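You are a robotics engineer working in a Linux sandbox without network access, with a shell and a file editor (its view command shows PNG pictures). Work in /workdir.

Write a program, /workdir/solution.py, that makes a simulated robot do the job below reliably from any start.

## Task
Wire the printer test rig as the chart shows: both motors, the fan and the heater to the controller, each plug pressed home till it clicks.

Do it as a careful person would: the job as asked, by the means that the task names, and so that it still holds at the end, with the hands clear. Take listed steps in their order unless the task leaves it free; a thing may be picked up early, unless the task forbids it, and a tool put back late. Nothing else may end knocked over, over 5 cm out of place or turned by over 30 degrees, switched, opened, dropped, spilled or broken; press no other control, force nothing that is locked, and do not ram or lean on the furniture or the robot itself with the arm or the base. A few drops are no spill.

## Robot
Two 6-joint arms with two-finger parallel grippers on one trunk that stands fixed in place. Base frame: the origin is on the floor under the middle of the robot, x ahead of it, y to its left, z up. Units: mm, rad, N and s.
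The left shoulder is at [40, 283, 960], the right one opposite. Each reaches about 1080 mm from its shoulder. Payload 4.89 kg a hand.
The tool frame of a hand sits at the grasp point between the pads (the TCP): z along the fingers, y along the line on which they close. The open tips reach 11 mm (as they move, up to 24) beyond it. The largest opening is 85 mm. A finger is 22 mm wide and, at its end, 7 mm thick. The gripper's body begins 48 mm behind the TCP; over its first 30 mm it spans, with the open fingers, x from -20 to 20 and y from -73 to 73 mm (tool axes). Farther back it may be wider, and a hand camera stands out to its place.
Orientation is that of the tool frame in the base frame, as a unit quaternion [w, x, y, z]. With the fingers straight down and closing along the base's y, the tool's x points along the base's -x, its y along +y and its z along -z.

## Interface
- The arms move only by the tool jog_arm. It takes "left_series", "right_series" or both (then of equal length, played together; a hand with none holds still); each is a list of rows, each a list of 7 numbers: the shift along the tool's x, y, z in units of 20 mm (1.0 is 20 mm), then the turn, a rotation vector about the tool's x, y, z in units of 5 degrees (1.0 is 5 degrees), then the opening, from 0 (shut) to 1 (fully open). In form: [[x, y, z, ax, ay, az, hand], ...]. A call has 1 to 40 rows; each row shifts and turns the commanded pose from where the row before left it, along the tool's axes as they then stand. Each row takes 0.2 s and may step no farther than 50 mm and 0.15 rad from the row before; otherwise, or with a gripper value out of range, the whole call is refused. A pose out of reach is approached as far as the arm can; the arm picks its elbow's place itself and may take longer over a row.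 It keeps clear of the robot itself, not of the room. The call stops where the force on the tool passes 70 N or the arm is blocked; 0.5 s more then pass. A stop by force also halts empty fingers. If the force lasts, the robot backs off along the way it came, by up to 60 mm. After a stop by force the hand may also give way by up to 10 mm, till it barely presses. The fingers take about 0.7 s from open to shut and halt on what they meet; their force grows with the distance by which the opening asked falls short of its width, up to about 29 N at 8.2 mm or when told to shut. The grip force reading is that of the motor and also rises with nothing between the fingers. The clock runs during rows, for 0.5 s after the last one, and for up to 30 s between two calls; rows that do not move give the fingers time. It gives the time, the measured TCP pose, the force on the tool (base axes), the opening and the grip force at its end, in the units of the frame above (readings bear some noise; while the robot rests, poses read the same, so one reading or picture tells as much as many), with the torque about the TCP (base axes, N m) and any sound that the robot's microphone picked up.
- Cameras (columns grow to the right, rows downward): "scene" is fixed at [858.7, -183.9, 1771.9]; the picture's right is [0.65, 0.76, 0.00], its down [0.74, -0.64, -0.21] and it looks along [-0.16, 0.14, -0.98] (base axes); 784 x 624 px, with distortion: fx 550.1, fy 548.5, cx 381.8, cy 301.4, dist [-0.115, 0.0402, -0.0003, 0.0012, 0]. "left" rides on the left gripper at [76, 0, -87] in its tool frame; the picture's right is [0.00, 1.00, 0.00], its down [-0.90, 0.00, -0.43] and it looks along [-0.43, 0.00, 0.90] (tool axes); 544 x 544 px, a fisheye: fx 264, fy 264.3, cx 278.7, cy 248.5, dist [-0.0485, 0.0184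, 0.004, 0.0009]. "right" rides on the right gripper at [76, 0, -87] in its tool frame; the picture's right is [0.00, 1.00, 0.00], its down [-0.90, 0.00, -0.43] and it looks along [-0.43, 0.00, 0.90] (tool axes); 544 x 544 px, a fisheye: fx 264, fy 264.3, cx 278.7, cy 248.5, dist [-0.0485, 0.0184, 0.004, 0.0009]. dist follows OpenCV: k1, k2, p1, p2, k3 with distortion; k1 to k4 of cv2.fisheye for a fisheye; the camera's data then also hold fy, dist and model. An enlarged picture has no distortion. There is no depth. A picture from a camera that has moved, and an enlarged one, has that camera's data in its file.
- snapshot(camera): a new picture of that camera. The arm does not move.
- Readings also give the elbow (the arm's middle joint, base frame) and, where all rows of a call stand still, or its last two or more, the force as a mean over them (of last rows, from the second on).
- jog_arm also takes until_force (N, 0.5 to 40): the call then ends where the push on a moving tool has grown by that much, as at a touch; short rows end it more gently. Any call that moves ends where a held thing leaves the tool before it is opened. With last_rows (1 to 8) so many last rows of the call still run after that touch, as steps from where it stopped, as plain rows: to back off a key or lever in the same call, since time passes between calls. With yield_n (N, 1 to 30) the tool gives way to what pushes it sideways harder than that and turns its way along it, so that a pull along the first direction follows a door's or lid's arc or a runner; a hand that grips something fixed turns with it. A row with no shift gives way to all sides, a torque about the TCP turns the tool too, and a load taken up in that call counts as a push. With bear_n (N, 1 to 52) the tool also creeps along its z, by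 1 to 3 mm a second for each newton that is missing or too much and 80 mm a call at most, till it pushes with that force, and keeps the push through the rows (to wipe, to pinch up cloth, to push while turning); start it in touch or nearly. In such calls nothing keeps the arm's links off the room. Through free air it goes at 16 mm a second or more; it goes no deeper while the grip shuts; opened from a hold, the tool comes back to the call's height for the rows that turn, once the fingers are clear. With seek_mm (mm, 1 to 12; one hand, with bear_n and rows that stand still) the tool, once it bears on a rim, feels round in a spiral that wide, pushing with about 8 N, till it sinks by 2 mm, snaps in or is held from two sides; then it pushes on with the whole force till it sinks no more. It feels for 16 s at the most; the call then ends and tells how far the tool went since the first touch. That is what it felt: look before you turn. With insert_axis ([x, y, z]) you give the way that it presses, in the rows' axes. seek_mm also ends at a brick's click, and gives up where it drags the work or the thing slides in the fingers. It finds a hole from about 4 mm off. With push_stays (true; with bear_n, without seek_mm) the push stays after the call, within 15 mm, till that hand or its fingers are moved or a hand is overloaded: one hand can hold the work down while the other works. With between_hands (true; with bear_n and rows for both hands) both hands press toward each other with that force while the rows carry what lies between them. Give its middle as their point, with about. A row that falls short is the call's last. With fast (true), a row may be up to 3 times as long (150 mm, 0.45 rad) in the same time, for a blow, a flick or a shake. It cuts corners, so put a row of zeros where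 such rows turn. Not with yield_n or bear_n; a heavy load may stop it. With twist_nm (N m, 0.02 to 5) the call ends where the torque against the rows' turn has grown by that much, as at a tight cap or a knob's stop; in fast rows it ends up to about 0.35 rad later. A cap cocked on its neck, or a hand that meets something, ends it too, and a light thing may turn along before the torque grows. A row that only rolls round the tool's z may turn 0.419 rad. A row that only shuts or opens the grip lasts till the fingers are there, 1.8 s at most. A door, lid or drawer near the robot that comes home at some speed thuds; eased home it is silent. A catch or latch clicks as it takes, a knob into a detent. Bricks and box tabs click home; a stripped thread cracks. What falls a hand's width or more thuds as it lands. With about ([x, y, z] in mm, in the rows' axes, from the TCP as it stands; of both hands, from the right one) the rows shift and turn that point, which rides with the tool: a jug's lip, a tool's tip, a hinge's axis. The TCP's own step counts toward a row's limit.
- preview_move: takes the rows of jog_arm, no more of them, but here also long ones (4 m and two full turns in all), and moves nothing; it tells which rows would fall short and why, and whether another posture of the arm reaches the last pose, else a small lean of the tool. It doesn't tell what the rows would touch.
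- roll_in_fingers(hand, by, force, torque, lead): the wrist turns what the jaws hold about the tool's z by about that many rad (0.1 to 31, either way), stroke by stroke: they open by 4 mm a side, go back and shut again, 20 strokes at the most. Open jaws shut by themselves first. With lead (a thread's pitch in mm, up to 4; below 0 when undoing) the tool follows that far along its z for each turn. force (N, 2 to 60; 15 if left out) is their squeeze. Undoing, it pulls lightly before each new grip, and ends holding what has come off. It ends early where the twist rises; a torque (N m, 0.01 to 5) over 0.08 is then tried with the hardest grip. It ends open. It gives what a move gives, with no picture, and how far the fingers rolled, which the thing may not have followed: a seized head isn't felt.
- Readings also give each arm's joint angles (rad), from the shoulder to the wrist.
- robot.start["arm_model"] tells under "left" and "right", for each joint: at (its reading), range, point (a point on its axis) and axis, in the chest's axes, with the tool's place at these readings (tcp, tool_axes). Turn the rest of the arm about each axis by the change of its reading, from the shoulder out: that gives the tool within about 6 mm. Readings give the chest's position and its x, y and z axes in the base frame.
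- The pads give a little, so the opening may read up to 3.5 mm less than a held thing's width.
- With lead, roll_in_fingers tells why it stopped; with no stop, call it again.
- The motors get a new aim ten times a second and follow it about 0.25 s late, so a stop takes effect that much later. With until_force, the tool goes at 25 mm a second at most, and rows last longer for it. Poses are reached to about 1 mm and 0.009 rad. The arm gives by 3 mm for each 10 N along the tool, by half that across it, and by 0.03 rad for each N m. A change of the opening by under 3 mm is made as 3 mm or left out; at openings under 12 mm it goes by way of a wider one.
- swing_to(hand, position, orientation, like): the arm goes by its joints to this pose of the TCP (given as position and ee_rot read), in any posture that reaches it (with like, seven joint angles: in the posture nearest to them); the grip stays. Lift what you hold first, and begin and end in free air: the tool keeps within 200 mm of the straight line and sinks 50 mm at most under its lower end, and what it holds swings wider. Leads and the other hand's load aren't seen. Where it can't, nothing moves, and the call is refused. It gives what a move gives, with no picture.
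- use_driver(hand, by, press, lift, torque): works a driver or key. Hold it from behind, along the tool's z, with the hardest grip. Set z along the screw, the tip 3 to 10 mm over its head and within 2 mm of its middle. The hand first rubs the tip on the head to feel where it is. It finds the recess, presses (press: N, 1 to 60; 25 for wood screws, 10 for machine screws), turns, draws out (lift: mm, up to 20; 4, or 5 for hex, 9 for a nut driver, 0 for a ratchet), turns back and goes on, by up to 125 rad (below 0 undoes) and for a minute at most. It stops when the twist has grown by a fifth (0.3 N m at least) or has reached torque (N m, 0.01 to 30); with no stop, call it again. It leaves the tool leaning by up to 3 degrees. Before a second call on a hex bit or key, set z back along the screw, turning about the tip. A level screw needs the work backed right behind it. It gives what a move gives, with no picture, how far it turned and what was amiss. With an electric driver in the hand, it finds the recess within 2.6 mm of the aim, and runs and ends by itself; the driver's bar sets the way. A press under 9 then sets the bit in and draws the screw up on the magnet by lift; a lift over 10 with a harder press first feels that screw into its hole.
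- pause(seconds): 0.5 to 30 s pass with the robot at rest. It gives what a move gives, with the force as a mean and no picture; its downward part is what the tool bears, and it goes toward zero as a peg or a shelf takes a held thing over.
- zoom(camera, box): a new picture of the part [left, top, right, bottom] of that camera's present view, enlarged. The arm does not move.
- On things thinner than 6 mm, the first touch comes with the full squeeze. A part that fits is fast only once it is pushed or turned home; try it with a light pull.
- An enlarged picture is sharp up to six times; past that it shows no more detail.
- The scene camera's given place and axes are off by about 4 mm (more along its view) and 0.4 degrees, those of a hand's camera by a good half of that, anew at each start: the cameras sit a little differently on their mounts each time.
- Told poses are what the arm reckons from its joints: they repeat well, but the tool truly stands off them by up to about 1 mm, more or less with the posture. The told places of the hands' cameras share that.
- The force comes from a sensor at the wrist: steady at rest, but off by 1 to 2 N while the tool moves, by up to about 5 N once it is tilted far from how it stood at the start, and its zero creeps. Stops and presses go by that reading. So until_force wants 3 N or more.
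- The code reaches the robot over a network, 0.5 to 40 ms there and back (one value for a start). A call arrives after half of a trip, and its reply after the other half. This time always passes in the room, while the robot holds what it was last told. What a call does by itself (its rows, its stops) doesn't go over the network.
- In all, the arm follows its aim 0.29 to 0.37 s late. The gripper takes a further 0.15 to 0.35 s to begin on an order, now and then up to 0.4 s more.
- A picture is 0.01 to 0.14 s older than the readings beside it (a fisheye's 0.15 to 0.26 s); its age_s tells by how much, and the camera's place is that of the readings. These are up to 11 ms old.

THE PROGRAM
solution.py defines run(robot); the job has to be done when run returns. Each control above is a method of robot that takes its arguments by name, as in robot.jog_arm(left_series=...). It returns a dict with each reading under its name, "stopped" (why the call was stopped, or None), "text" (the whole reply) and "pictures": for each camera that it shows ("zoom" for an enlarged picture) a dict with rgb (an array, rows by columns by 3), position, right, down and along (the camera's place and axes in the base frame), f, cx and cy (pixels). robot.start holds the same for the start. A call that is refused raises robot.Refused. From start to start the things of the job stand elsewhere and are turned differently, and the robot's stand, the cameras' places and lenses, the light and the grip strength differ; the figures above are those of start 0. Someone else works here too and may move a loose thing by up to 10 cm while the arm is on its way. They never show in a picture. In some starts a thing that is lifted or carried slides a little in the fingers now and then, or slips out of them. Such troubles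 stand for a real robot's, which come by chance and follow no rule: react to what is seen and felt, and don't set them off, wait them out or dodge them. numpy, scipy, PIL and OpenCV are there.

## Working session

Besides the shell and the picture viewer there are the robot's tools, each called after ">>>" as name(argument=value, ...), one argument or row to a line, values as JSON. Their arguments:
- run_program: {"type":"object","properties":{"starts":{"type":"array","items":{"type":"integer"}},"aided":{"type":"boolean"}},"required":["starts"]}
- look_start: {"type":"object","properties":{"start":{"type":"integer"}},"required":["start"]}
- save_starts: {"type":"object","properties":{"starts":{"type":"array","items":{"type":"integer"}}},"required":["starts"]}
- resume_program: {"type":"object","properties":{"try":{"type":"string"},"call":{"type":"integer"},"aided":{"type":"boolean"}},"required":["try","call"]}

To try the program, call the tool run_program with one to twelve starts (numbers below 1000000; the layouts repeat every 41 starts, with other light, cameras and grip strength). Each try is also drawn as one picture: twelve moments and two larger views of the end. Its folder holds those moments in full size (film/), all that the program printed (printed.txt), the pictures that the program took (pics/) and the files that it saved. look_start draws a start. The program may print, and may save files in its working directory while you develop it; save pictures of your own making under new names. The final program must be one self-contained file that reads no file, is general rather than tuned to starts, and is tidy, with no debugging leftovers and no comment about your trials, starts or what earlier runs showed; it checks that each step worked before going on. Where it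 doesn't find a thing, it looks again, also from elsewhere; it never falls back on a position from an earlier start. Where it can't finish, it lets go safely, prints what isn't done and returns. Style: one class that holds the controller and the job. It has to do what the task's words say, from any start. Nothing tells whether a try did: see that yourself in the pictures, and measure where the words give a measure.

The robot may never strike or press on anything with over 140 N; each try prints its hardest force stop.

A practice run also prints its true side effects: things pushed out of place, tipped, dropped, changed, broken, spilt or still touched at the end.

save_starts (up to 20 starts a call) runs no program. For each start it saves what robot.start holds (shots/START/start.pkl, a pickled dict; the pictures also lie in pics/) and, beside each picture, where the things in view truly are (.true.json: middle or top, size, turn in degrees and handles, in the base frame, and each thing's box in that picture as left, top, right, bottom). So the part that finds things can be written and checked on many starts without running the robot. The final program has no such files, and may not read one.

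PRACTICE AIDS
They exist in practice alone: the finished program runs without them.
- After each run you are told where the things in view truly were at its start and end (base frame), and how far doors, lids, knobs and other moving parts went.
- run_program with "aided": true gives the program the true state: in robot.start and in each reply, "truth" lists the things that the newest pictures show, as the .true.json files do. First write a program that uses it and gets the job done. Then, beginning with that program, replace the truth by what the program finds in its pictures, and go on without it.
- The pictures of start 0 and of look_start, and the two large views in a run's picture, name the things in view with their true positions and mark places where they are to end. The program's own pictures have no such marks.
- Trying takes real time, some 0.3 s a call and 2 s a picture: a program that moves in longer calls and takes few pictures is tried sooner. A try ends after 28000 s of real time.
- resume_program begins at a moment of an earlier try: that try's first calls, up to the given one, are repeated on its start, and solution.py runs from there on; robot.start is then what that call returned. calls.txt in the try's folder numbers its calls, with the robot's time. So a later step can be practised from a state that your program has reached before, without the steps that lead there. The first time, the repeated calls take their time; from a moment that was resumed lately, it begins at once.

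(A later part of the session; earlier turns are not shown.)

```bash
cd /workdir && cat src/a_head.py
```

```text
"""Wires the printer test rig with the right arm, guided by its hand camera.

Each plug is gripped on the bench from behind at a slant, stood upright over its socket
and pressed in till it clicks. Units are mm, rad and N; a pose is a 4x4 matrix.

Rig frame: origin on the controller's top in the middle of the socket row, x along the row
toward the heater, y toward the chart, z up.
Plug frame: origin in the middle of the body's front face, z toward the tip, x along the
long side of a flat nose.
"""
import itertools

import cv2
import numpy as np
from scipy.ndimage import map_coordinates
from scipy.optimize import least_squares, minimize
from scipy.sparse.csgraph import dijkstra, minimum_spanning_tree
from scipy.spatial.distance import cdist
from scipy.spatial.transform import Rotation

UP = np.array([0.0, 0.0, 1.0])

# The arm and its hand; the stiffness along the tool is in N per mm.
UPPER_ARM, FOREARM, SIDE_STEP, WRIST_LINK, HAND_LENGTH = 425.0, 392.0, 134.0, 100.0, 242.0
FULL_OPENING, PAD_REACH, PAD_HALF_WIDTH = 85.0, 24.0, 11.0
CORD_OPENING, RELEASE_OPENING = 19.0, 26.0
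STIFFNESS = 2.1

# The rig, in its own frame. The chart's rows run in the order of DEVICES.
BENCH_HEIGHT, RIG_HEIGHT = 740.0, 40.0
DEVICES = {
    "X motor": {"kind": "flat", "controller": -60.0, "device": -235.0},
    "Y motor": {"kind": "flat", "controller": -20.0, "device": -150.0},
    "fan": {"kind": "round", "controller": 20.0, "device": 150.0},
    "heater": {"kind": "round", "controller": 60.0, "device": 235.0},
}
SOCKETS = [(device, end) for device in ("Y motor", "X motor", "fan", "heater")
           for end in ("device", "controller")]
RIG_BOXES = [
    ((-287, -42, -40), (287, 122, -29)),
    ((-84, -31, -40), (84, 96, 0)),
    ((-36, 30, 0), (36, 64, 12)),
    *(((x - 25, -31, -40), (x + 25, 21, 0)) for x in (-235, -150, 150, 235)),
    *(((x - 24, 48, -40), (x + 24, 100, 32)) for x in (-235, -150)),
    *(((x - 27, 46, -40), (x + 27, 102, 2)) for x in (150, 235)),
]
HOT_LABEL = [(x, y, z) for x in (212, 258) for y in (58, 90) for z in (-22, 2)]
CHART_FOOT, CHART_SLOPE, CHART_TOP = 140.0, 0.48, 240.0

# The plugs: half sizes of the body, the axis's height when lying, and lengths along the axis.
PLUGS = {
    "flat": {"half": (7.5, 8.0), "lying": 7.7, "body": 24.0, "nose": 13.0},
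    "round": {"half": (6.06, 7.0), "lying": 6.1, "body": 24.0, "nose": 10.0},
}
CORD_LENGTH, CORD_RADIUS = 350.0, 1.8
# Heights over home under which a plug stands in its socket by itself, has latched and sits snug,
# and how far it may seem to rise afterwards.
INSIDE, LATCHED, SNUG, PLAY = 8.2, 2.2, 1.5, 0.6
# Where to offer a plug, one after the other, as distance and direction from the socket's middle.
NUDGES = [(0, 0), (0, 0), (1.8, 0), (1.8, 180), (2, 90), (2, 270),
          (3.2, 45), (3.2, 225), (3.2, 135), (3.2, 315)]
# Full chroma, then ranges of hue in degrees with their least saturation, the bench being white.
COLOURS = {
    "red": (0.26, (-22, 18, 0.36)),
    "green": (0.16, (85, 165, 0.2)),
    "blue": (0.2, (205, 245, 0.27)),
    "yellow": (0.36, (41.5, 66, 0.45), (49, 70, 0.35)),
}


# Poses

def unit(vector):
    return np.asarray(vector, float) / np.linalg.norm(vector)


def pose_of(position=(0, 0, 0), turn=(0, 0, 0)):
    """A pose from a position and a rotation vector or matrix."""
    pose = np.eye(4)
    pose[:3, :3] = turn if np.ndim(turn) == 2 else Rotation.from_rotvec(turn).as_matrix()
    pose[:3, 3] = position
    return pose


def pose_along(position, z_axis, x_hint):
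    """A pose with the given z axis whose x axis lies nearest to the hint."""
    z = unit(z_axis)
    y = unit(np.cross(z, x_hint))
    return pose_of(position, np.stack([np.cross(y, z), y, z], axis=1))


def shifted(pose, shift):
    return pose_of(shift) @ pose


def apply(pose, points):
    return np.asarray(points, float) @ pose[:3, :3].T + pose[:3, 3]


def difference(start, end):
    """Shift and rotation vector from one pose to another, in the first one's axes."""
    step = np.linalg.inv(start) @ end
    return np.r_[step[:3, 3], Rotation.from_matrix(step[:3, :3]).as_rotvec()]


def heading(angle):
    return np.array([np.cos(angle), np.sin(angle), 0.0])


def distance_between(first, second):
    return np.linalg.norm(first[:3, 3] - second[:3, 3])


def level(vector):
    return np.multiply(vector, (1, 1, 0))


# Pictures

def project(view, points):
    """Pixels of base frame points. A view is a picture's dict with the camera's pose added."""
    x, y, z = np.moveaxis(apply(np.linalg.inv(view["pose"]), points), -1, 0)
    if view.get("model") == "fisheye":
        radius = np.maximum(np.hypot(x, y), 1e-9)
        angle = np.arctan2(radius, z)
        scale = angle * np.polyval([*view["dist"][::-1], 1], angle ** 2) / radius
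        u, v = x * scale, y * scale
    else:
        u, v = x / np.maximum(z, 1.0), y / np.maximum(z, 1.0)
        if view.get("model") == "radial":
            k1, k2, p1, p2, k3 = view["dist"]
            r2 = np.minimum(u * u + v * v, 2.0)
            gain = np.polyval([k3, k2, k1, 1], r2)
            u, v = (u * gain + 2 * p1 * u * v + p2 * (r2 + 2 * u * u),
                    v * gain + 2 * p2 * u * v + p1 * (r2 + 2 * v * v))
    return np.stack([view["cx"] + view["f"] * u, view["cy"] + view.get("fy", view["f"]) * v], -1)


def plane_grid(half_x, half_y, step):
    """Points of the plane z = 0 round the origin; rows run along y, columns along x."""
    x, y = (np.arange(-round(half / step), round(half / step) + 1) * step
            for half in (half_x, half_y))
    return np.stack([*np.meshgrid(x, y), np.zeros((len(y), len(x)))], -1)


def rectify(view, points, image=None):
    """What the view shows at a grid of base frame points."""
    pixels = project(view, points).astype(np.float32)
    source = view["rgb"] if image is None else image
    return cv2.remap(source, pixels[..., 0], pixels[..., 1], cv2.INTER_LINEAR)


def colour_mask(view, colour):
    """How strongly each pixel shows the colour of that lead, from 0 to 1."""
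    full, *ranges = COLOURS[colour]
    rgb = cv2.GaussianBlur(view["rgb"].astype(np.float32), (0, 0), 0.8) / view["white"]
    hue, saturation, value = cv2.split(cv2.cvtColor(rgb.astype(np.float32), cv2.COLOR_RGB2HSV))
    mask = np.any([((hue - low) % 360 < high - low) & (saturation > least)
                   for low, high, least in ranges], 0)
    chroma = saturation * value
    return (mask & (chroma > 0.05)) * np.minimum(chroma / full, 1)


# The shapes of the plugs, and fitting them to pictures

def ring(radius, z, count=16):
    angles = np.arange(count) * 2 * np.pi / count
    return np.stack([radius * np.sin(angles), radius * np.cos(angles), np.full(count, z)], 1)


def plug_parts(kind):
    """Corners of a plug's convex parts: body, strain relief, a stub of cord and the nose."""
    (high, wide), back = PLUGS[kind]["half"], -PLUGS[kind]["body"]
    if kind == "flat":
        edge = 1.5
        body = np.array([(sx * (high - cx), sy * (wide - cy), z + sz * cz)
                         for sx in (-1, 1) for sy in (-1, 1) for z, sz in ((0, -1), (back, 1))
                         for cx, cy, cz in edge * (1 - np.eye(3))])
        nose = np.array(list(itertools.product((-6, 6), (-4, 4), (0, 12))))
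    else:
        body = np.vstack([ring(wide, 0, 6), ring(wide, back + 1.5, 6), ring(wide - 1.5, back, 6)])
        nose = np.vstack([ring(2.85, 0), ring(2.85, 8)])
    relief = np.vstack([ring(3.9, back), ring(2.7, back - 9.6)])
    return body, relief, np.vstack([ring(2.0, back - 9), ring(3.0, back - 16)]), nose


def plug_outline(view, pose, parts):
    """Points of the plug frame on the outline that the view should show, with their normals."""
    pixels = [project(view, apply(pose, part)).astype(np.float32) for part in parts]
    orders = [cv2.convexHull(corners, returnPoints=False)[:, 0] for corners in pixels]
    points, normals = [], []
    for index in (0, 1):
        others = [pixels[k][orders[k]] for k in range(len(parts)) if k != index]
        for a, b in zip(orders[index], np.roll(orders[index], -1)):
            start, end = parts[index][a], parts[index][b]
            along = pixels[index][b] - pixels[index][a]
            count = max(1, int(np.linalg.norm(end - start) / 1.2))
            for share in (np.arange(count) + 0.5) / count:
                at = tuple(map(float, pixels[index][a] + share * along))
                if all(cv2.pointPolygonTest(hull, at, True) < -3 for hull in others):
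                    points.append(start + share * (end - start))
                    normals.append(unit([along[1], -along[0]]))
    return np.array(points).reshape(-1, 3), np.array(normals).reshape(-1, 2)


def edges_near(view, mask, pixels, normals, reach):
    """Distance along each normal to the nearest place where the mask ends; NaN for none."""
    steps = np.arange(-np.ceil(reach) - 4, np.ceil(reach) + 4.1, 0.5)
    lines = pixels[:, None] + steps[:, None] * normals[:, None]
    where = [lines[..., 1], lines[..., 0]]
    inside = map_coordinates(mask, where, order=1) > 0.5
    ends = inside[:, :-1] & ~inside[:, 1:] & (abs(steps[:-1]) <= reach)
    ends &= ((lines > 2) & (lines < np.array(mask.shape[::-1]) - 3)).all(-1)[:, 1:]
    nearest = np.where(ends, abs(steps[:-1]), np.inf).argmin(1)
    colours = np.stack([map_coordinates(view["smooth"][..., c], where, order=1) for c in range(3)])
    change = np.linalg.norm(np.diff(colours, axis=2), axis=0) ** 4 + 1e-9
    change *= abs(np.arange(len(steps) - 1) - nearest[:, None]) <= 5
    found = change @ (steps[:-1] + 0.25) / change.sum(1)
    return np.where(ends.any(1), found, np.nan)


def fit_outline(views, masks, parts, guess, spread):
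    """Draws a shape's outline onto the masks' edges; gives its pose and the share matched."""
    pose, matched = guess, 0.0
    for reach in (5, 4, 3, 2, 1.5, 1, 0.8, 0.8):
        rows, gaps, total = [], [], 0
        for view, mask in zip(views, masks):
            points, normals = plug_outline(view, pose, parts)
            scale = view["f"] / distance_between(pose, view["pose"])
            pixels = project(view, apply(pose, points))
            gap = edges_near(view, mask, pixels, normals, reach * scale) / scale
            nudged = [project(view, apply(pose @ pose_of(d[:3], d[3:]), points))
                      for d in np.eye(6) * 1e-3]
            slopes = ((np.array(nudged) - pixels) * normals).sum(-1).T / (1e-3 * scale)
            rows.append(slopes[np.isfinite(gap)])
            gaps.append(gap[np.isfinite(gap)])
            total += len(points)
        rows, gaps = np.vstack(rows), np.concatenate(gaps)
        if len(gaps) < 12:
            return guess, 0.0
        step, prior = np.zeros(6), np.diag(1 / np.asarray(spread, float) ** 2)
        for _ in range(4):
            weights = 1 / ((0.3 * reach) ** 2 + (gaps - rows @ step) ** 2) / 3
            step = np.linalg.solve((rows.T * weights) @ rows + prior,
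                                   (rows.T * weights) @ gaps - prior @ difference(guess, pose))
        pose = pose @ pose_of(step[:3], step[3:])
        matched = np.sum(abs(gaps - rows @ step) < 0.45) / total
    return pose, matched


def fit_plug(views, colour, kind, guesses, spread):
    """Fits a plug's outline to the views; gives the best pose and the share of outline matched.

    spread tells how far each of the six parts of the pose may lie from a guess. The plug is
    also tried rolled onto its next face or edge, which the pose given does not tell.
    """
    masks = [np.sign(colour_mask(view, colour)) for view in views]
    rolled = pose_of(turn=np.radians(90 if kind == "flat" else 30) * UP)
    shapes = plug_parts(kind), [apply(rolled, part) for part in plug_parts(kind)]
    return max((fit_outline(views, masks, parts, guess, spread)
                for guess in guesses for parts in shapes), key=lambda fit: fit[1])


def flat_edges(crosswise):
    """Lines along the edges that a flat plug shows from above."""
    high, wide, nose_high, nose_wide, tip_high, tip_wide = (
        (8, 7.5, 4, 6, 2, 5.5) if crosswise else (7.5, 8, 6, 4, 5.5, 1.8))
    low, inner = high - 1.5, wide - 1.5
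    lines = [[(x, -y, z), (x, y, z)]
             for x, y, z in ((tip_high, tip_wide, 13), (low, inner, 0), (high, inner, -1.5),
                             (high, inner, -22.5), (low, inner, -24))]
    right = [[(high, inner, -2), (high, inner, -22)],
             [(-low, 4.5, -24), (-low, inner, -24)],
             [(low, inner, 0), (low, wide, -1.5), (low, wide, -3.5)],
             [(nose_high, nose_wide, 1.5), (nose_high, nose_wide, 11), (tip_high, tip_wide, 13)]]
    return lines + [np.multiply(line, (1, side, 1)) for side in (-1, 1) for line in right]


def round_edges(roll):
    """Lines along the edges that a round plug with its six-sided body shows from above."""
    corners = [(np.cos(a), np.sin(a)) for a in roll + np.radians(np.arange(-150, 151, 60))
               if np.cos(a) > -0.2]
    lines = [[(radius * x, radius * y, z) for x, y in corners]
             for radius, z in ((6.3, -0.25), (6.9, -22.95), (6.15, -24))]
    lines += [[(6.9 * x, 6.9 * y, z) for z in (-1, -22 if x > 0.3 else -3)] for x, y in corners]
    tip = [(0, 2.85 * np.sin(a), 7.2 + 2.8 * np.cos(a)) for a in np.linspace(-1.57, 1.57, 7)]
    return lines + [[(0, -2.85, 3.5), *tip, (0, 2.85, 3.5)]]


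def top_edges(kind, roll):
    """Short pieces (start, end) of the edges that a plug, rolled by an angle, shows from above."""
    lines = [[(radius * np.cos(a), radius * np.sin(a), z) for a in np.linspace(-1, 1, 5)]
             for radius, z in ((3.9, -24.4), (2.8, -33.55), (2.2, -34.15))]
    lines += [[(0, side * 3.85, -25), (0, side * 2.8, -33.6)] for side in (-1, 1)]
    pieces = []
    for line in lines + (flat_edges(roll > 0) if kind == "flat" else round_edges(roll)):
        for start, end in zip(line, line[1:]):
            spacing = 2.5 if abs(end[2] - start[2]) > 5 else 1.0
            count = 2 + int(np.linalg.norm(np.subtract(end, start)) / spacing)
            points = np.linspace(start, end, count)
            pieces += zip(points, points[1:])
    return np.array(pieces)


def fit_held(view, kind, guess):
    """Fits a plug between the fingers by its edges; gives its pose, its roll and their strength.

    The values sought are shifts along the line of sight, sideways and along the plug, in mm,
    then pitch and yaw in degrees.
    """
    light = np.log(view["rgb"].astype(np.float32) + 12)
    centre = guess @ pose_of((0, 0, -12))
    sight = unit(apply(np.linalg.inv(centre), view["pose"][:3, 3]))
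    axes = np.array([sight, (0, 1, 0), np.cross(sight, (0, 1, 0))])

    def slopes(blur):
        dy, dx = np.gradient(cv2.GaussianBlur(light, (0, 0), blur) * blur, axis=(0, 1))
        return np.stack([(dx * dx).sum(2), -2 * (dx * dy).sum(2), (dy * dy).sum(2)], -1)

    def poses(values):
        moves = np.tile(np.eye(4), (len(values), 1, 1))
        moves[:, :3, :3] = Rotation.from_euler("yx", values[:, 3:], degrees=True).as_matrix()
        moves[:, :3, 3] = values[:, :3] @ axes
        return centre @ moves @ pose_of((0, 0, 12))

    def strength(values, pieces, field):
        moved = poses(values)
        turned = np.einsum("nij,kej->nkei", moved[:, :3, :3], pieces)
        ends = project(view, turned + moved[:, None, None, :3, 3])
        middle, (u, v) = ends.mean(2).astype(np.float32), (ends[:, :, 1] - ends[:, :, 0]).T
        terms = cv2.remap(field, middle[..., 0], middle[..., 1], cv2.INTER_LINEAR).T
        across = np.sqrt(abs((terms * (v * v, u * v, u * u)).sum(0)) / (u * u + v * v))
        return (across / (across + 0.1)).mean(0) - 0.0008 * values[:, 0] ** 2

    fields, fits = (slopes(2.0), slopes(1.0)), []
    grid = np.array(list(itertools.product(
        (-4, -2, 0, 2, 4), (-0.5, 0, 0.5), np.arange(-12, 12.1, 0.5), range(-20, 21, 4), (0,))))
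    for roll in np.radians((0, 90) if kind == "flat" else (0, 15, 30, 45)):
        pieces = top_edges(kind, roll)
        for values in grid[np.argsort(-strength(grid, pieces, fields[0]))[:3]]:
            for field, size in zip(fields, (1, 0.4)):
                simplex = values + size * np.vstack([np.zeros(5), np.diag([2, 0.3, 0.4, 3, 1.5])])
                fit = minimize(lambda v: -strength(v[None], pieces, field)[0], values,
                               method="Nelder-Mead",
                               options={"initial_simplex": simplex, "xatol": 0.1})
                values = fit.x
            fits.append((poses(values[None])[0], roll, -fit.fun))
    return max(fits, key=lambda fit: fit[2])
```

```bash
cd /workdir && cat src/b_funcs.py && cat src/z_debug.py
```

```text
# Finding the leads

def narrow_things(view, points, mask):
    """What a mask shows at a grid of base frame points, less all that is too wide for a lead."""
    flat, step = rectify(view, points, mask), np.linalg.norm(points[0, 1] - points[0, 0])
    disc = cv2.getStructuringElement(cv2.MORPH_ELLIPSE, (int(32 / step),) * 2)
    return flat * (cv2.dilate(cv2.erode(flat, disc), disc, iterations=2) <= 0.2)


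def find_plugs(view, colour, frame, half_x, half_y, step, hidden=()):
    """Plugs of a colour that lie in the frame's plane, best first, as (score, pose) pairs.

    hidden lists sets of points whose hulls are left out of the picture.
    """
    mask = colour_mask(view, colour)
    for points in hidden:
        pixels = np.clip(project(view, points), -2000, 2000).astype(np.int32)
        cv2.fillConvexPoly(mask, cv2.convexHull(pixels), 0)
    grid = plane_grid(half_x, half_y, step)
    flat = narrow_things(view, apply(frame, grid), mask)
    patch = plane_grid(30, 15, 1.5).reshape(-1, 3)
    along, across = patch[:, 0], abs(patch[:, 1])
    parts = ((abs(along) < 10) & (across < 5),
             (along < -14) & (across < 2),
             (along > 17) & (along < 28) & (across < 5),
             (along > -26) & (along < 16) & (across > 11))
    weights = sum(weight * part / part.sum() for weight, part in zip((0.7, 0.3, -0.3, -0.8), parts))
    angles, found = np.radians(np.arange(0, 360, 5)), []
    turned = np.array([apply(pose_of(turn=angle * UP), patch) for angle in angles])
    for _ in range(8):
        bulk = cv2.GaussianBlur(flat, (0, 0), 5.5 / step)
        if bulk.max() < 0.5:
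            break
        middle = grid[np.unravel_index(bulk.argmax(), bulk.shape)]
        cells = (turned + middle - grid[0, 0]) / step
        scores = map_coordinates(flat, [cells[..., 1], cells[..., 0]], order=1) @ weights
        best = (scores > scores.max() - 0.01) & (np.cos(angles - angles[scores.argmax()]) > 0.5)
        direction = unit(sum(heading(angle) for angle in angles[best]))
        plug = pose_along(middle + 12.5 * direction, direction, UP)
        local = apply(np.linalg.inv(plug), grid)
        flat[(abs(local[..., 1]) < 10) & (abs(local[..., 2] + 16) < 20)] = 0
        if scores.max() > 0.5:
            found.append((float(scores.max()), frame @ plug))
    return sorted(found, key=lambda hit: -hit[0])


def leads_at(view, points, colours=COLOURS):
    """Which of a grid of base frame points show a lead of one of the colours."""
    return np.any([narrow_things(view, points, colour_mask(view, colour)) > 0.5
                   for colour in colours], 0)


def carve(views, points, colours):
    """Those of a grid of base frame points at which all views show a lead of the colours."""
    return points[np.all([leads_at(view, points, colours) for view in views], 0)]


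def cord_holds(cord, others, plug_middle):
    """Places to pinch a cord, best first, as (point, direction to the plug, trail).

    The trail is the length of cord from the point to the plug's middle. Pieces of the cord
    between which it is hidden are joined by their shortest links.
    """
    cord = cord[::1 + len(cord) // 1500]
    distances, leads, holds = cdist(cord, cord), np.vstack([cord, others]), []
    links = np.maximum(distances * (distances < 8), minimum_spanning_tree(distances).toarray())
    first = np.linalg.norm(cord - plug_middle, axis=1)
    along = first.min() + dijkstra(links, directed=False, indices=first.argmin())
    for index in np.flatnonzero((along > 40) & (along < 230))[::3]:
        near = distances[index] < 9
        point = cord[near].mean(0)
        toward = (along[near].mean() - along[near]) @ (cord[near] - point)
        if near.sum() < 8 or abs(toward[2]) >= np.hypot(*toward[:2]):
            continue
        axis = unit(level(toward))
        lengthwise, across, up = ((leads - point) @ np.stack([axis, np.cross(UP, axis), UP], 1)).T
        foreign = np.arange(len(leads)) >= len(cord)
        between_fingers = (abs(lengthwise) < 14) & (abs(across) < 19) & (up > -9)
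        crowd = np.sum(between_fingers & (foreign | (abs(across) > 5)))
        holds.append((along[index] / 50 + crowd / 7, index, (point, axis, along[index])))
    return [hold for _, _, hold in sorted(holds)]


def finger_room(view, plug):
    """How far from a lying plug's axis the nearest cord, and the nearest other plug, lie."""
    grid = plane_grid(45, 60, 1.0)[..., [2, 0, 1]] - (0, 0, 20)
    leads = leads_at(view, apply(plug, grid - (2, 0, 0)))
    bodies = cv2.morphologyEx(leads.astype(np.uint8), cv2.MORPH_OPEN, np.ones((8, 8))) > 0
    across, along = abs(grid[..., 1]), grid[..., 2]
    return [across[found & (across > 11) & (along > back) & (along < front)].min(initial=45)
            for found, back, front in ((leads, -32, -6), (bodies, -55, 3))]


def middle_of(plug):
    return apply(plug, [0, 0, -12])


def over_rig(place):
    low, high = RIG_BOXES[0]
    return low[0] < place[0] < high[0] and low[1] < place[1] < high[1]


def crossing(starts, ends):
    """The point nearest to several lines."""
    across = [np.eye(3) - np.outer(*[unit(b - a)] * 2) for a, b in zip(starts, ends)]
    return np.linalg.solve(sum(across), sum(m @ a for m, a in zip(across, starts)))


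# Finding the rig and reading the chart

def find_rig(view, centre, half_x, half_y):
    """The rig by its four white blocks and dark controller, as (score, pose)."""
    step = 2.5
    grid = plane_grid(half_x + 330, half_y + 150, step) + centre
    blue = rectify(view, grid)[..., 2].astype(np.float32)
    seen, light = (blue > 0).astype(np.float32), np.log(blue + 20)
    patch, best = plane_grid(300, 140, step), (-np.inf, None)
    for angle in np.radians(np.arange(-12, 12.1, 1.5)):
        x, y = abs(patch @ heading(angle)), patch @ heading(angle + np.pi / 2)
        row = abs(y + 5) < 22
        blocks, box, gaps, shown = (
            cv2.filter2D(image, -1, (part / part.sum()).astype(np.float32))
            for image, part in ((light, row & (abs(abs(x - 192.5) - 42.5) < 22)),
                                (light, (x < 76) & (abs(y - 30) < 58)),
                                (light, row & ((abs(x - 192) < 12) | (abs(x - 103) < 14))),
                                (seen, row & (x < 260))))
        score = (np.minimum(blocks - box, blocks - gaps) + 0.3 * (blocks - box)) * (shown > 0.99)
        score *= (abs(grid - centre)[..., :2] <= (half_x, half_y)).all(-1)
        if score.max() > best[0]:
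            at = np.unravel_index(score.argmax(), score.shape)
            best = (float(score.max()), pose_of(grid[at], angle * UP))
    return best


def socket_rim(kind):
    """Points on both edges of a socket's metal rim, each with its normal."""
    rim = []
    for grow in (0.0, 0.7):
        if kind == "flat":
            a, b = 6.3 + grow, 4.4 + grow
            for share, side in itertools.product(np.linspace(-0.9, 0.9, 12), (-1, 1)):
                rim += [(share * a, side * b, 0, 1), (side * a, share * b, 1, 0)]
        else:
            rim += [(*(3.2 + grow) * n[:2], *n[:2]) for n in ring(1, 0, 48)]
    return rim


def find_sockets(view, sockets, reach):
    """How far some sockets, given as (pose, kind), lie off together; None if no rim shows."""
    step, border = 0.15, 60
    grid = plane_grid(reach + border * step, reach + border * step, step)
    size = len(grid) - 2 * border
    total = np.zeros((size, size), np.float32)
    for pose, kind in sockets:
        grey = rectify(view, apply(pose, grid)).astype(np.float32).mean(2)
        slope_y, slope_x = np.gradient(cv2.GaussianBlur(np.log(grey + 15), (0, 0), 1.2))
        score = np.zeros_like(total)
        for x, y, normal_x, normal_y in socket_rim(kind):
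            top, left = border + round(y / step), border + round(x / step)
            part = np.s_[top:top + size, left:left + size]
            score += np.sqrt(abs(slope_x[part] * normal_x + slope_y[part] * normal_y))
        score = cv2.GaussianBlur(score, (0, 0), 1) * (grey[border:-border, border:-border] > 0)
        total += score if len(sockets) == 1 else cv2.dilate(score, np.ones((15, 15)))
    row, column = np.unravel_index(total.argmax(), total.shape)
    if total.max() <= 1.6 * np.percentile(total, 25):
        return None
    return grid[row + border, column + border]


def find_bar(mask):
    """The middle and slope of the longest thin, nearly level stripe in a mask; None for none."""
    _, labels, stats, _ = cv2.connectedComponentsWithStats((mask > 0.4).astype(np.uint8))
    for label in np.argsort(-stats[1:, cv2.CC_STAT_WIDTH]) + 1:
        rows, columns = np.nonzero(labels == label)
        if np.ptp(columns) > 30:
            line = np.polyfit(columns, rows, 1)
            if abs(line[0]) < 0.5 and np.std(rows - np.polyval(line, columns)) < 2.5:
                return columns.mean(), rows.mean(), line[0]
    return None


# The arm and its hand

def arm_pose(joints):
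    """The tool's pose about the arm's foot, and the places of its elbow and wrist joints."""
    pan, lift, bend, pitch, swing, roll = joints
    out, side = heading(pan), heading(pan + np.pi / 2)
    elbow = UPPER_ARM * (np.sin(lift) * out + np.cos(lift) * UP)
    forearm_end = elbow + FOREARM * (np.sin(lift + bend) * out + np.cos(lift + bend) * UP)
    link = np.cos(lift + bend - pitch) * out - np.sin(lift + bend - pitch) * UP
    first = forearm_end + SIDE_STEP * side
    second = first + WRIST_LINK * link
    z = np.cos(swing) * side + np.sin(swing) * np.cross(side, link)
    x = -np.cos(roll) * link - np.sin(roll) * np.cross(z, link)
    return pose_along(second + HAND_LENGTH * z, z, x), (elbow, forearm_end, first, second)


def arm_joints(pose):
    """The joint angles for a tool pose about the arm's foot; None where it is near a limit."""
    x, z = pose[:3, 0], pose[:3, 2]
    second = pose[:3, 3] - HAND_LENGTH * z
    distance = np.hypot(*second[:2])
    if distance < 2 * SIDE_STEP:
        return None
    pan = np.arctan2(second[1], second[0]) - np.arcsin(SIDE_STEP / distance)
    out, side = heading(pan), heading(pan + np.pi / 2)
    if abs(z @ side) > 0.96:
        return None
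    link = unit(np.cross(z, side))
    end = second - WRIST_LINK * link
    cosine = (((end @ out) ** 2 + end[2] ** 2 - UPPER_ARM ** 2 - FOREARM ** 2)
              / (2 * UPPER_ARM * FOREARM))
    if not np.cos(2.78) < cosine < np.cos(0.2):
        return None
    bend = np.arccos(cosine)
    lift = (np.arctan2(end @ out, end[2])
            - np.arctan2(FOREARM * np.sin(bend), UPPER_ARM + FOREARM * cosine))
    pitch = lift + bend - np.arctan2(-link[2], link @ out)
    roll = np.arctan2(-x @ np.cross(z, link), -x @ link)
    if abs(roll) > 3.02 or not -1.1 < pitch < 4.7:
        return None
    return np.array([pan, lift, bend, pitch, np.arccos(z @ side), roll])


def hand_spheres(opening):
    """Spheres (x, y, z, radius) in the tool frame that cover the hand, with some room."""
    gap, spheres = opening / 2, []
    for side, edge in itertools.product((-1, 1), (-1, 1)):
        spheres += [(edge * 9.5, side * (gap + y), z, 2.0)
                    for y in (1.5, 5.5) for z in (22.5, 14, 4, -12)]
        spheres += [(edge * 5, side * (gap + 11), z, 4.0) for z in (14.5, 4, -8)]
        spheres += [(edge * 8, side * (gap + 15 + share * (43 - gap)), -24 - 46 * share, 11.0)
                    for share in (0, 0.33, 0.67, 1)]
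        spheres += [(edge * 9, side * 14, z, 14.0) for z in (-45, -65)]
        spheres += [(edge * 8 - 42, side * 12, z, 10.0) for z in (-88, -103, -118)]
    spheres += [(0, 0, z, 44.0) for z in range(-105, -280, -25)]
    return np.array(spheres + [(81, 0, -101, 23.0), (52, 0, -116, 14.0)])


def plug_in_tool(kind, slant, height):
    """Where a plug sits in the hand when it is taken from behind at a slant.

    The pads' lowest corners lie height over the plug's underside, and their foremost corners
    far enough behind its front face for it to seat.
    """
    tool = pose_of(turn=(0, -slant, 0))
    low = apply(tool, [-PAD_HALF_WIDTH, 0, PAD_REACH])[0]
    front = apply(tool, [PAD_HALF_WIDTH, 0, PAD_REACH])[2]
    tool[:3, 3] = (height - PLUGS[kind]["half"][0] - low, 0, -4.5 - front)
    return np.linalg.inv(tool)


def grips(kind):
    """Ways to grip a lying plug, best first, as (cost, slant, skew, bank, height).

    The angles are in degrees: skew turns the fingers about the upright, bank about the plug.
    """
    best, heights = (31, (1.5, 3.0, 5.0)) if kind == "flat" else (35, (1.5, 3.0))
    return sorted((abs(slant - best) / 8 + abs(skew) / 2.5 + abs(bank) / 6 + height - 1.5,
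                   slant, skew, bank, height)
                  for slant, skew, bank, height in itertools.product(
                      range(25, 56, 5), (0, -4, 4, -8, 8), (0, -3, 3, -6, 6), heights))


def leaning(direction, lean):
    """The hand turned with its camera toward a direction, the fingers leaning that way."""
    side = heading(direction)
    return pose_along((0, 0, 0), np.sin(lean) * side - np.cos(lean) * UP, side)


def tips_at(point, direction, lean):
    """The tool's pose with the pads' lowest edge at a point, the fingers leaning that way."""
    pose = leaning(direction, lean)
    return shifted(pose, point - apply(pose, (-PAD_HALF_WIDTH * np.sign(lean), 0, PAD_REACH)))


import pickle, time, os, functools, builtins, traceback
np.set_printoptions(precision=1, suppress=True, linewidth=200)
LOG = open("log.txt", "w")
def log(*a): builtins.print(*a, file=LOG, flush=True)
def fmt(v):
    if isinstance(v, np.ndarray) and v.shape == (4, 4): return f"P{v[:3,3]}z{(v[:3,2]*100).round().astype(int)}x{(v[:3,0]*100).round().astype(int)}"
    if isinstance(v, dict): return "{..}"
    if isinstance(v, (list, tuple)): return "[" + ",".join(fmt(a) for a in v[:5]) + "]"
    if isinstance(v, (float, np.floating)): return f"{v:.2f}"
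    return str(v)
STATE = {"n": 0, "pic": 0, "ctx": ""}
def traced(owner, name, args=True):
    f = getattr(owner, name) if owner else globals()[name]
    @functools.wraps(f)
    def g(*a, **k):
        if owner:
            old = STATE["ctx"]; STATE["ctx"] = name
            if name != "plan_grasp": log(f"> {name}", *(fmt(x) for x in a[1:] if not (isinstance(x, np.ndarray) and x.shape != (4, 4))), f"#{STATE['n']}")
        try: r = f(*a, **k)
        except Exception as e:
            log(f"! {name} {e!r}"); raise
        finally:
            if owner: STATE["ctx"] = old
        if name == "cords_on": log("< cords_on", int(np.sum(abs(r[1]).max(1) < 11)), int(np.sum(abs(r[0]).max(1) < 11)))
        elif name == "plan_grasp" and len(a) < 4: pass
        elif r is not None or not owner: log(f"< {name}", fmt(r))
        return r
    if owner: setattr(owner, name, g)
    else: globals()[name] = g
for n in TRACE_METHODS.split() if (TRACE_METHODS := "locate_rig read_chart draw_clear measure plan_grasp take check_hold insert connect relocate lay_down press press_from_behind let_go standing_height recover way_in plan_relocation cords_on fetch twist_in") else []:
    if hasattr(RigWirer, n): traced(RigWirer, n)
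for n in "find_rig fit_plug fit_held finger_room".split():
    if n in globals(): traced(None, n)
_call = RigWirer.call
def call(self, control, **k):
    r = _call(self, control, **k); STATE["n"] += 1
    if control != "pause":
        ex = [l[:110] for l in self.reading["text"].split("\n") if not l.startswith(("clock", "left_", "right_", "chest", "right joints", "left joints"))]
        log("   ", STATE["n"], f"t{self.reading['clock']}", fmt(self.tool()), "F", self.force(), "w", self.reading["right_gripper_width"], self.reading["right_grasp_force"], {a: b for a, b in k.items() if "series" not in a and a != "insert_axis"} or "", *ex)
    return r
RigWirer.call = call
_view = RigWirer.view_of
def view_of(self, picture, error):
    v = _view(self, picture, error); STATE["n"] += 1; STATE["pic"] += 1
    name = f"v{STATE['pic']:03d}_{STATE['ctx']}"
    os.makedirs("d", exist_ok=True)
    ok, jpg = cv2.imencode(".png", v["rgb"][..., ::-1]); open(f"d/{name}.png", "wb").write(jpg.tobytes())
    pickle.dump(dict({a: b for a, b in v.items() if a not in ("smooth", "rgb")}, tool=self.tool(), rig=self.rig, seated=set(self.seated), width=self.reading["right_gripper_width"]), open(f"d/{name}.pkl", "wb"))
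    tr = STATE.get("truth") or []
    log("    pic", name)
    if tr and STATE["ctx"] in ("check_hold", "take"):
        inv = np.linalg.inv(self.tool())
        for t in tr:
            if "plug" in t["name"] and np.linalg.norm(apply(inv, t["centre"])) < 60:
                log("      truth in tool", t["name"], apply(inv, t["centre"]), t.get("yaw"), t.get("tilt"), t["centre"])
    pickle.dump(tr, open(f"d/{name}.truth", "wb"))
    return v
RigWirer.view_of = view_of
_adjust = RigWirer.adjust
def adjust(self, s):
    m = _adjust(self, s); log("    adjust", fmt(self.rig), self.mount_error[:3, 3], np.degrees(difference(np.eye(4), self.mount_error)[3:]) * 10, m); return m
RigWirer.adjust = adjust
class Spy:
    def __init__(self, robot): self._r = robot
    def __getattr__(self, n):
        a = getattr(self._r, n)
        if n not in ("zoom", "snapshot"): return a
        def g(**k):
            r = a(**k); t = r.get("truth")
            STATE["truth"] = t.get("things", t) if isinstance(t, dict) else t
            return r
        return g
_run = run
def run(robot):
    t = time.time()
    try: _run(Spy(robot))
    except Exception as e:
        log(traceback.format_exc()); builtins.print("CRASH", repr(e)[:200])
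    finally: log("real", round(time.time() - t), "cpu", round(time.process_time()))
def print(*a):
    log("PRINT", *a)
    if str(a[0]).startswith("Not done"): builtins.print(*a)
```

```bash
cd /workdir; ls runs/036_start84 runs/036_start84/d | head -150; cat v/odd.py; cat v/dv.py; cat v/mont.py
```

```text
runs/036_start84:
calls.txt
d
film
film.png
log.txt
pics
printed.txt
solution.py

runs/036_start84/d:
v001_locate_rig.pkl
v001_locate_rig.png
v001_locate_rig.truth
v002_locate_rig.pkl
v002_locate_rig.png
v002_locate_rig.truth
v003_locate_rig.pkl
v003_locate_rig.png
v003_locate_rig.truth
v004_locate_rig.pkl
v004_locate_rig.png
v004_locate_rig.truth
v005_locate_rig.pkl
v005_locate_rig.png
v005_locate_rig.truth
v006_locate_rig.pkl
v006_locate_rig.png
v006_locate_rig.truth
v007_locate_rig.pkl
v007_locate_rig.png
v007_locate_rig.truth
v008_locate_rig.pkl
v008_locate_rig.png
v008_locate_rig.truth
v009_.pkl
v009_.png
v009_.truth
v010_read_chart.pkl
v010_read_chart.png
v010_read_chart.truth
v011_cords_on.pkl
v011_cords_on.png
v011_cords_on.truth
v012_fetch.pkl
v012_fetch.png
v012_fetch.truth
v013_measure.pkl
v013_measure.png
v013_measure.truth
v014_take.pkl
v014_take.png
v014_take.truth
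v015_check_hold.pkl
v015_check_hold.png
v015_check_hold.truth
v016_check_hold.pkl
v016_check_hold.png
v016_check_hold.truth
v017_standing_height.pkl
v017_standing_height.png
v017_standing_height.truth
v018_cords_on.pkl
v018_cords_on.png
v018_cords_on.truth
v019_fetch.pkl
v019_fetch.png
v019_fetch.truth
v020_measure.pkl
v020_measure.png
v020_measure.truth
v021_take.pkl
v021_take.png
v021_take.truth
v022_check_hold.pkl
v022_check_hold.png
v022_check_hold.truth
v023_check_hold.pkl
v023_check_hold.png
v023_check_hold.truth
v024_standing_height.pkl
v024_standing_height.png
v024_standing_height.truth
v025_cords_on.pkl
v025_cords_on.png
v025_cords_on.truth
v026_fetch.pkl
v026_fetch.png
v026_fetch.truth
v027_measure.pkl
v027_measure.png
v027_measure.truth
v028_take.pkl
v028_take.png
v028_take.truth
v029_check_hold.pkl
v029_check_hold.png
v029_check_hold.truth
v030_check_hold.pkl
v030_check_hold.png
v030_check_hold.truth
v031_standing_height.pkl
v031_standing_height.png
v031_standing_height.truth
v032_cords_on.pkl
v032_cords_on.png
v032_cords_on.truth
v033_fetch.pkl
v033_fetch.png
v033_fetch.truth
v034_measure.pkl
v034_measure.png
v034_measure.truth
v035_take.pkl
v035_take.png
v035_take.truth
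v036_check_hold.pkl
v036_check_hold.png
v036_check_hold.truth
v037_check_hold.pkl
v037_check_hold.png
v037_check_hold.truth
v038_standing_height.pkl
v038_standing_height.png
v038_standing_height.truth
v039_cords_on.pkl
v039_cords_on.png
v039_cords_on.truth
v040_fetch.pkl
v040_fetch.png
v040_fetch.truth
v041_measure.pkl
v041_measure.png
v041_measure.truth
v042_measure.pkl
v042_measure.png
v042_measure.truth
v043_measure.pkl
v043_measure.png
v043_measure.truth
v044_take.pkl
v044_take.png
v044_take.truth
v045_check_hold.pkl
v045_check_hold.png
v045_check_hold.truth
v046_check_hold.pkl
v046_check_hold.png
v046_check_hold.truth
v047_standing_height.pkl
import sys,subprocess,re
out=subprocess.run(['python3','/workdir/v/ins.py',*sys.argv[1:]],capture_output=True,text=True).stdout
base={}
for l in out.split('\n'):
    if l.startswith('=='): base={}
    m=re.match(r'(\S+) .* in sh(\S+)',l)
    if m: base[m[1]]=m[2]
    sh=re.findall(r' sh(\S+)',l) if 'real' in l else []
    l2=re.sub(r'( sh\S+)+ real.*',' sh0',l)
    if not re.fullmatch(r'\S+ #\d+ (cover\S+ )?m take h\S+ h\S+ \* in sh\S+',l2): print(l2[:200])
    if sh: print('   final',' '.join(f'{base.get(k)}>{s}' for k,s in zip(('X,con','X,dev','Y,con','Y,dev','fan,con','fan,dev','heater,con','heater,dev'),sh[-8:])))
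import sys, pickle, glob, numpy as np, cv2
sys.path.insert(0, '/workdir')
from core import *
np.set_printoptions(precision=1, suppress=True, linewidth=200)
def load(p):
    p = p[:-4] if p.endswith(('.png', '.pkl')) else p
    v = pickle.load(open(p + '.pkl', 'rb'))
    v['rgb'] = cv2.imread(p + '.png')[..., ::-1].copy()
    v['smooth'] = cv2.GaussianBlur(v['rgb'].astype(np.float32), (0, 0), 1.0)
    v['name'] = p
    return v
def fmt(v): return f"P{v[:3,3]}z{(v[:3,2]*100).round().astype(int)}x{(v[:3,0]*100).round().astype(int)}"
import sys
from PIL import Image, ImageDraw
out=sys.argv[1]; cols=int(sys.argv[2]); size=int(sys.argv[3]); fs=sys.argv[4:]
ims=[Image.open(f).convert('RGB') for f in fs]
rows=(len(ims)+cols-1)//cols
h=max(int(size*i.height/i.width) for i in ims)
M=Image.new('RGB',(cols*size,rows*h))
for k,(f,i) in enumerate(zip(fs,ims)):
    i=i.resize((size,int(size*i.height/i.width)),Image.LANCZOS); ImageDraw.Draw(i).text((3,3),f.split('/')[-1],fill=(255,0,255))
    M.paste(i,((k%cols)*size,(k//cols)*h))
M.save(out)
```

```bash
cd /workdir && grep -n "connect \[fan,device\]" runs/036_start84/log.txt | head; awk '/> connect \[fan,device\]/{c++} c==1' runs/036_start84/log.txt | cut -c1-220 | sed -n 1,110p; python3 v/mont.py /tmp/m.png 3 520 runs/036_start84/d/v04[3-8]*.png
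```

```text
267:> connect [fan,device] #185
361:> connect [fan,device] #250
402:> connect [fan,device] #278
443:> connect [fan,device] #306
484:> connect [fan,device] #334
525:> connect [fan,device] #362
777:> connect [fan,device] #525
854:> connect [fan,device] #576
> connect [fan,device] #185
> cords_on [fan,device] #185
    186 t291.8 P[781.1 100.5 936.2]z[  0  14 -99]x[  0 -99 -14] F [-0.3  0.4 -0.1] w 25.6 0.0 
    pic v039_cords_on
< cords_on 0 0
> fetch [fan,device] #188
    189 t294.6 P[ 829.7  -24.1 1001.2]z[   0    0 -100]x[   0 -100    0] F [-0.6 -0.1  0.3] w 25.6 0.1 
    pic v040_fetch
> measure fan P[1113.4 -105.7  747.9]z[99 13  0]x[  0   0 100] #191
    192 t299.1 P[1014.5 -122.6  853.6]z[ 35  17 -92]x[ 93 -15  33] F [ 0.1 -0.1  0.6] w 25.6 0.0 
    pic v041_measure
< fit_plug [P[1093.9 -103.2  747. ]z[-92  39   0]x[  0   0 100],0.29]
    195 t309.0 P[1026.4 -157.   848.6]z[ 35  23 -91]x[18 94 30] F [ 0.1  0.4 -0.5] w 25.6 0.1 
    196 t310.8 P[1028.7 -162.   847.7]z[ 35  24 -91]x[74 52 42] F [0.3 0.4 0.3] w 25.6 0.0 
    pic v042_measure
< fit_plug [P[1044.1 -140.4  957.4]z[-91  42   0]x[-10 -22  97],0.00]
< measure [P[1094.2 -102.8  747.9]z[-91  42   0]x[  0   0 100],None]
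> measure fan P[ 981.8 -162.1  747.9]z[ 91 -42   0]x[  0   0 100] #198
    199 t320.7 P[ 935.6 -153.   875.4]z[  6  12 -99]x[ 62 -78  -5] F [ 0.6  0.  -0.7] w 25.6 0.1 
    200 t322.2 P[ 926.4 -153.   876.9]z[  4  10 -99]x[ 91 -41  -1] F [ 0.  -0.1 -0.8] w 25.6 0.1 
    pic v043_measure
< fit_plug [P[ 982.1 -162.1  747. ]z[ 89 -45   0]x[  0   0 100],0.98]
< measure [P[ 982.1 -162.1  747. ]z[ 89 -45   0]x[  0   0 100],{..}]
< finger_room [35.00,34.00]
< plan_grasp [P[ 954.9 -148.5  765.2]z[ 73 -37 -57]x[ 51 -26  82],P[ 2.6  0.  35.4]z[57  0 82]x[ 82   0 -57],21.00]
> take fan P[ 982.1 -162.1  747. ]z[ 89 -45   0]x[  0   0 100] [P[ 954.9 -148.5  765.2]z[ 73 -37 -57]x[ 51 -26  82],P[ 2.6  0.  35.4]z[57  0 82]x[ 82   0 -57],21.00] #202
    203 t326.4 P[ 954.6 -148.7  796.1]z[ 73 -37 -57]x[ 51 -26  82] F [ 1.   1.2 -1.3] w 20.8 0.0 
    pic v044_take
      truth in tool blue plug [-30.3   0.2  43.6] 147.0 90 [971.0, -157.0, 746.0]
< fit_plug [P[ 980.8 -161.9  747. ]z[ 89 -45   0]x[  0   0 100],0.88]
    206 t329.1 P[ 953.9 -148.2  771.1]z[ 73 -37 -57]x[ 51 -26  82] F [ 0.9  0.8 -0.5] w 20.8 0.0 {'until_force': 6}
    207 t330.4 P[ 952.7 -147.8  764.7]z[ 73 -37 -57]x[ 51 -26  82] F [ 0.9  1.1 -1. ] w 20.8 0.1 {'until_force': 4}
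    208 t332.4 P[ 952.7 -147.8  764.8]z[ 73 -37 -57]x[ 51 -26  82] F [ 0.8  1.  -0.9] w 14.1 41.3 
    209 t334.0 P[ 953.  -148.1  834.8]z[ 73 -37 -57]x[ 51 -26  82] F [ 0.7  1.4 -2.5] w 14.1 42.1 
> check_hold #209
    pic v045_check_hold
      truth in tool blue plug [-4.  -0.1 27.2] -116.0 90 [971.0, -157.0, 816.0]
< fit_held [P[ 982.4 -162.4  816.3]z[ 90 -44   0]x[ -1   0 100],0.00,0.63]
> insert [fan,device] #211
> way_in [fan,device] #211
< way_in [[0. 0. 0.]]
    212 t342.2 P[780.  -27.1 883.8]z[ -1  58 -82]x[ -1 -82 -58] F [0.1 0.2 0.1] w 14.1 42.0 
    213 t344.0 P[780.6  63.1 883.4]z[ -1  57 -82]x[  0 -82 -57] F [-0.1 -0.5  0.1] w 14.1 42.0 
    214 t345.4 P[780.2  63.4 832. ]z[ -1  58 -82]x[ -1 -82 -58] F [-0.1  0.6  1. ] w 14.1 41.8 
> check_hold #214
    pic v046_check_hold
      truth in tool blue plug [-3.1  0.8 27.7] -90.0 0 [779.0, 82.0, 811.0]
< fit_held [P[779.6  82.2 799.6]z[   0    0 -100]x[  -1 -100    0],0.00,0.67]
    217 t349.9 P[781.3  64.1 824.4]z[ -1  58 -82]x[  0 -82 -58] F [-0.2  0.7  1. ] w 14.1 41.8 
> press 813.05 20 #217
    218 t351.1 P[781.   63.7 821.1]z[ -1  58 -82]x[  0 -82 -58] F [-0.8  0.   3.2] w 14.1 42.0 
    219 t352.2 P[780.9  63.7 820.5]z[ -1  58 -81]x[  0 -81 -58] F [-1.2  0.3  4.8] w 14.1 41.5 
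    220 t353.2 P[780.8  63.7 819.5]z[ -1  58 -81]x[  0 -81 -58] F [-1.5  0.4  7.4] w 14.1 41.9 
    221 t354.2 P[780.7  63.7 818.4]z[ -1  58 -81]x[  0 -81 -58] F [-2.1 -0.3  8.4] w 14.1 41.5 
    222 t355.3 P[781.   63.4 817.7]z[ -1  59 -81]x[  0 -81 -59] F [-2.4 -0.4 10.9] w 14.1 41.7 
    223 t356.3 P[781.   63.4 817.3]z[ -1  59 -81]x[  0 -81 -59] F [-2.8 -0.7 13.3] w 14.1 42.1 
    224 t357.3 P[780.9  63.3 816.4]z[ -1  59 -81]x[  0 -81 -59] F [-2.3  1.7 15.9] w 14.1 41.8 
    225 t358.4 P[780.8  63.3 814.7]z[ -1  59 -81]x[  0 -81 -59] F [-0.9  0.4 15.9] w 14.1 41.6 
    226 t359.4 P[780.5  63.2 814. ]z[ -1  59 -81]x[  0 -81 -59] F [-2.2  0.  19. ] w 14.1 42.1 
    227 t360.4 P[780.5  63.  814. ]z[ -1  59 -80]x[  0 -80 -59] F [-3.2 -0.4 24.9] w 14.1 41.8 
    228 t361.8 P[780.4  63.4 814.2]z[  0  59 -81]x[  0 -81 -59] F [2.  1.2 5.1] w 14.1 42.9 
< press True
> let_go [fan,device] #228
    229 t364.1 P[780.4  63.4 814.4]z[  0  59 -81]x[  0 -81 -59] F [0.3 0.2 0.2] w 26.4 0.0 
    230 t365.5 P[780.3  36.7 848.2]z[ -1  58 -81]x[  0 -81 -58] F [ 0.1  0.  -0.1] w 26.4 0.1 
    231 t371.5 P[780.8  37.6 980.3]z[ -1  58 -81]x[  0 -81 -58] F [ 0.  -0.3 -0.2] w 26.4 0.0 {'until_force': 4}
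> press_from_behind [fan,device] 3.00 #231
    232 t377.8 P[780.8  82.2 886.1]z[   0    1 -100]x[  0 100   1] F [-0.5 -0.5 -0.3] w 26.4 0.0 
    233 t380.4 P[781.   82.4 835.8]z[   0    0 -100]x[  0 100   0] F [-0.6 -0.3  0. ] w 26.4 0.1 {'until_force': 6}
    234 t382.3 P[780.9  82.4 835.8]z[   0    0 -100]x[  0 100   0] F [-1.  -0.6  0.2] w 9.1 0.2 
> press 828.88 27 #234
    235 t383.5 P[780.9  82.4 832.1]z[   0    0 -100]x[  0 100   0] F [-1.1 -0.5  0.3] w 9.1 0.1 
    236 t384.5 P[780.7  82.6 831.2]z[   0    0 -100]x[  0 100   0] F [-1.  -0.5  2.7] w 9.1 0.0 
    237 t385.5 P[780.8  82.7 831.1]z[   0    0 -100]x[  0 100   0] F [-1.3 -1.1  5.4] w 9.1 0.7 
    238 t386.6 P[781.1  82.9 831. ]z[   0    0 -100]x[  0 100   0] F [-1.9 -1.1  9.2] w 9.1 0.2 
    239 t387.6 P[780.8  82.4 830.9]z[   1    0 -100]x[  0 100   0] F [-1.5 -0.7 11.7] w 9.1 0.2 
    240 t388.6 P[781.   82.9 830.4]z[   0    0 -100]x[  0 100   0] F [-2.4 -1.1 15.3] w 9.1 0.1 
    241 t389.6 P[780.8  83.  829.4]z[   1    0 -100]x[  0 100   0] F [-2.6 -0.2 18.3] w 9.1 0.7  heard: snap
    242 t390.9 P[780.7  82.7 829.7]z[   0    0 -100]x[  0 100   0] F [-1.1 -0.3  4.6] w 9.1 0.2 
< press True
> let_go [fan,device] #242
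    243 t393.3 P[780.6  82.6 829.1]z[   0    0 -100]x[  0 100   0] F [-0.4 -0.6 -0.1] w 25.9 0.0 
    244 t394.8 P[780.3  82.6 873.1]z[   0    0 -100]x[  0 100   0] F [ 0.  -0.1 -0.4] w 25.9 0.1 
    245 t407.4 P[ 780.   -87.4 1003.6]z[   0    0 -100]x[  0 100   0] F [ 0.  -0.2 -0.9] w 25.9 0.0 {'until_force': 4}
> standing_height [fan,device] #245
    246 t413.4 P[780.5  13.1 922.1]z[  0  71 -70]x[  0 -70 -71] F [-0.3 -0.3  1. ] w 25.9 0.1 
    pic v047_standing_height
< fit_plug [P[780.   82.1 783.4]z[   7    2 -100]x[100   0   7],0.82]
< standing_height 2.55
! connect Setback('the plug is not home')
PRINT fan device: the plug is not home
> recover [fan,device] #248
    249 t416.0 P[780.5  13.1 922.2]z[  0  71 -70]x[  0 -70 -71] F [-0.1 -0.2  0.8] w 25.9 0.1 
    250 t417.4 P[780.3  13.  991.6]z[  0  71 -70]x[  0 -70 -71] F [ 0.   0.6 -0.1] w 25.9 0.0 
```

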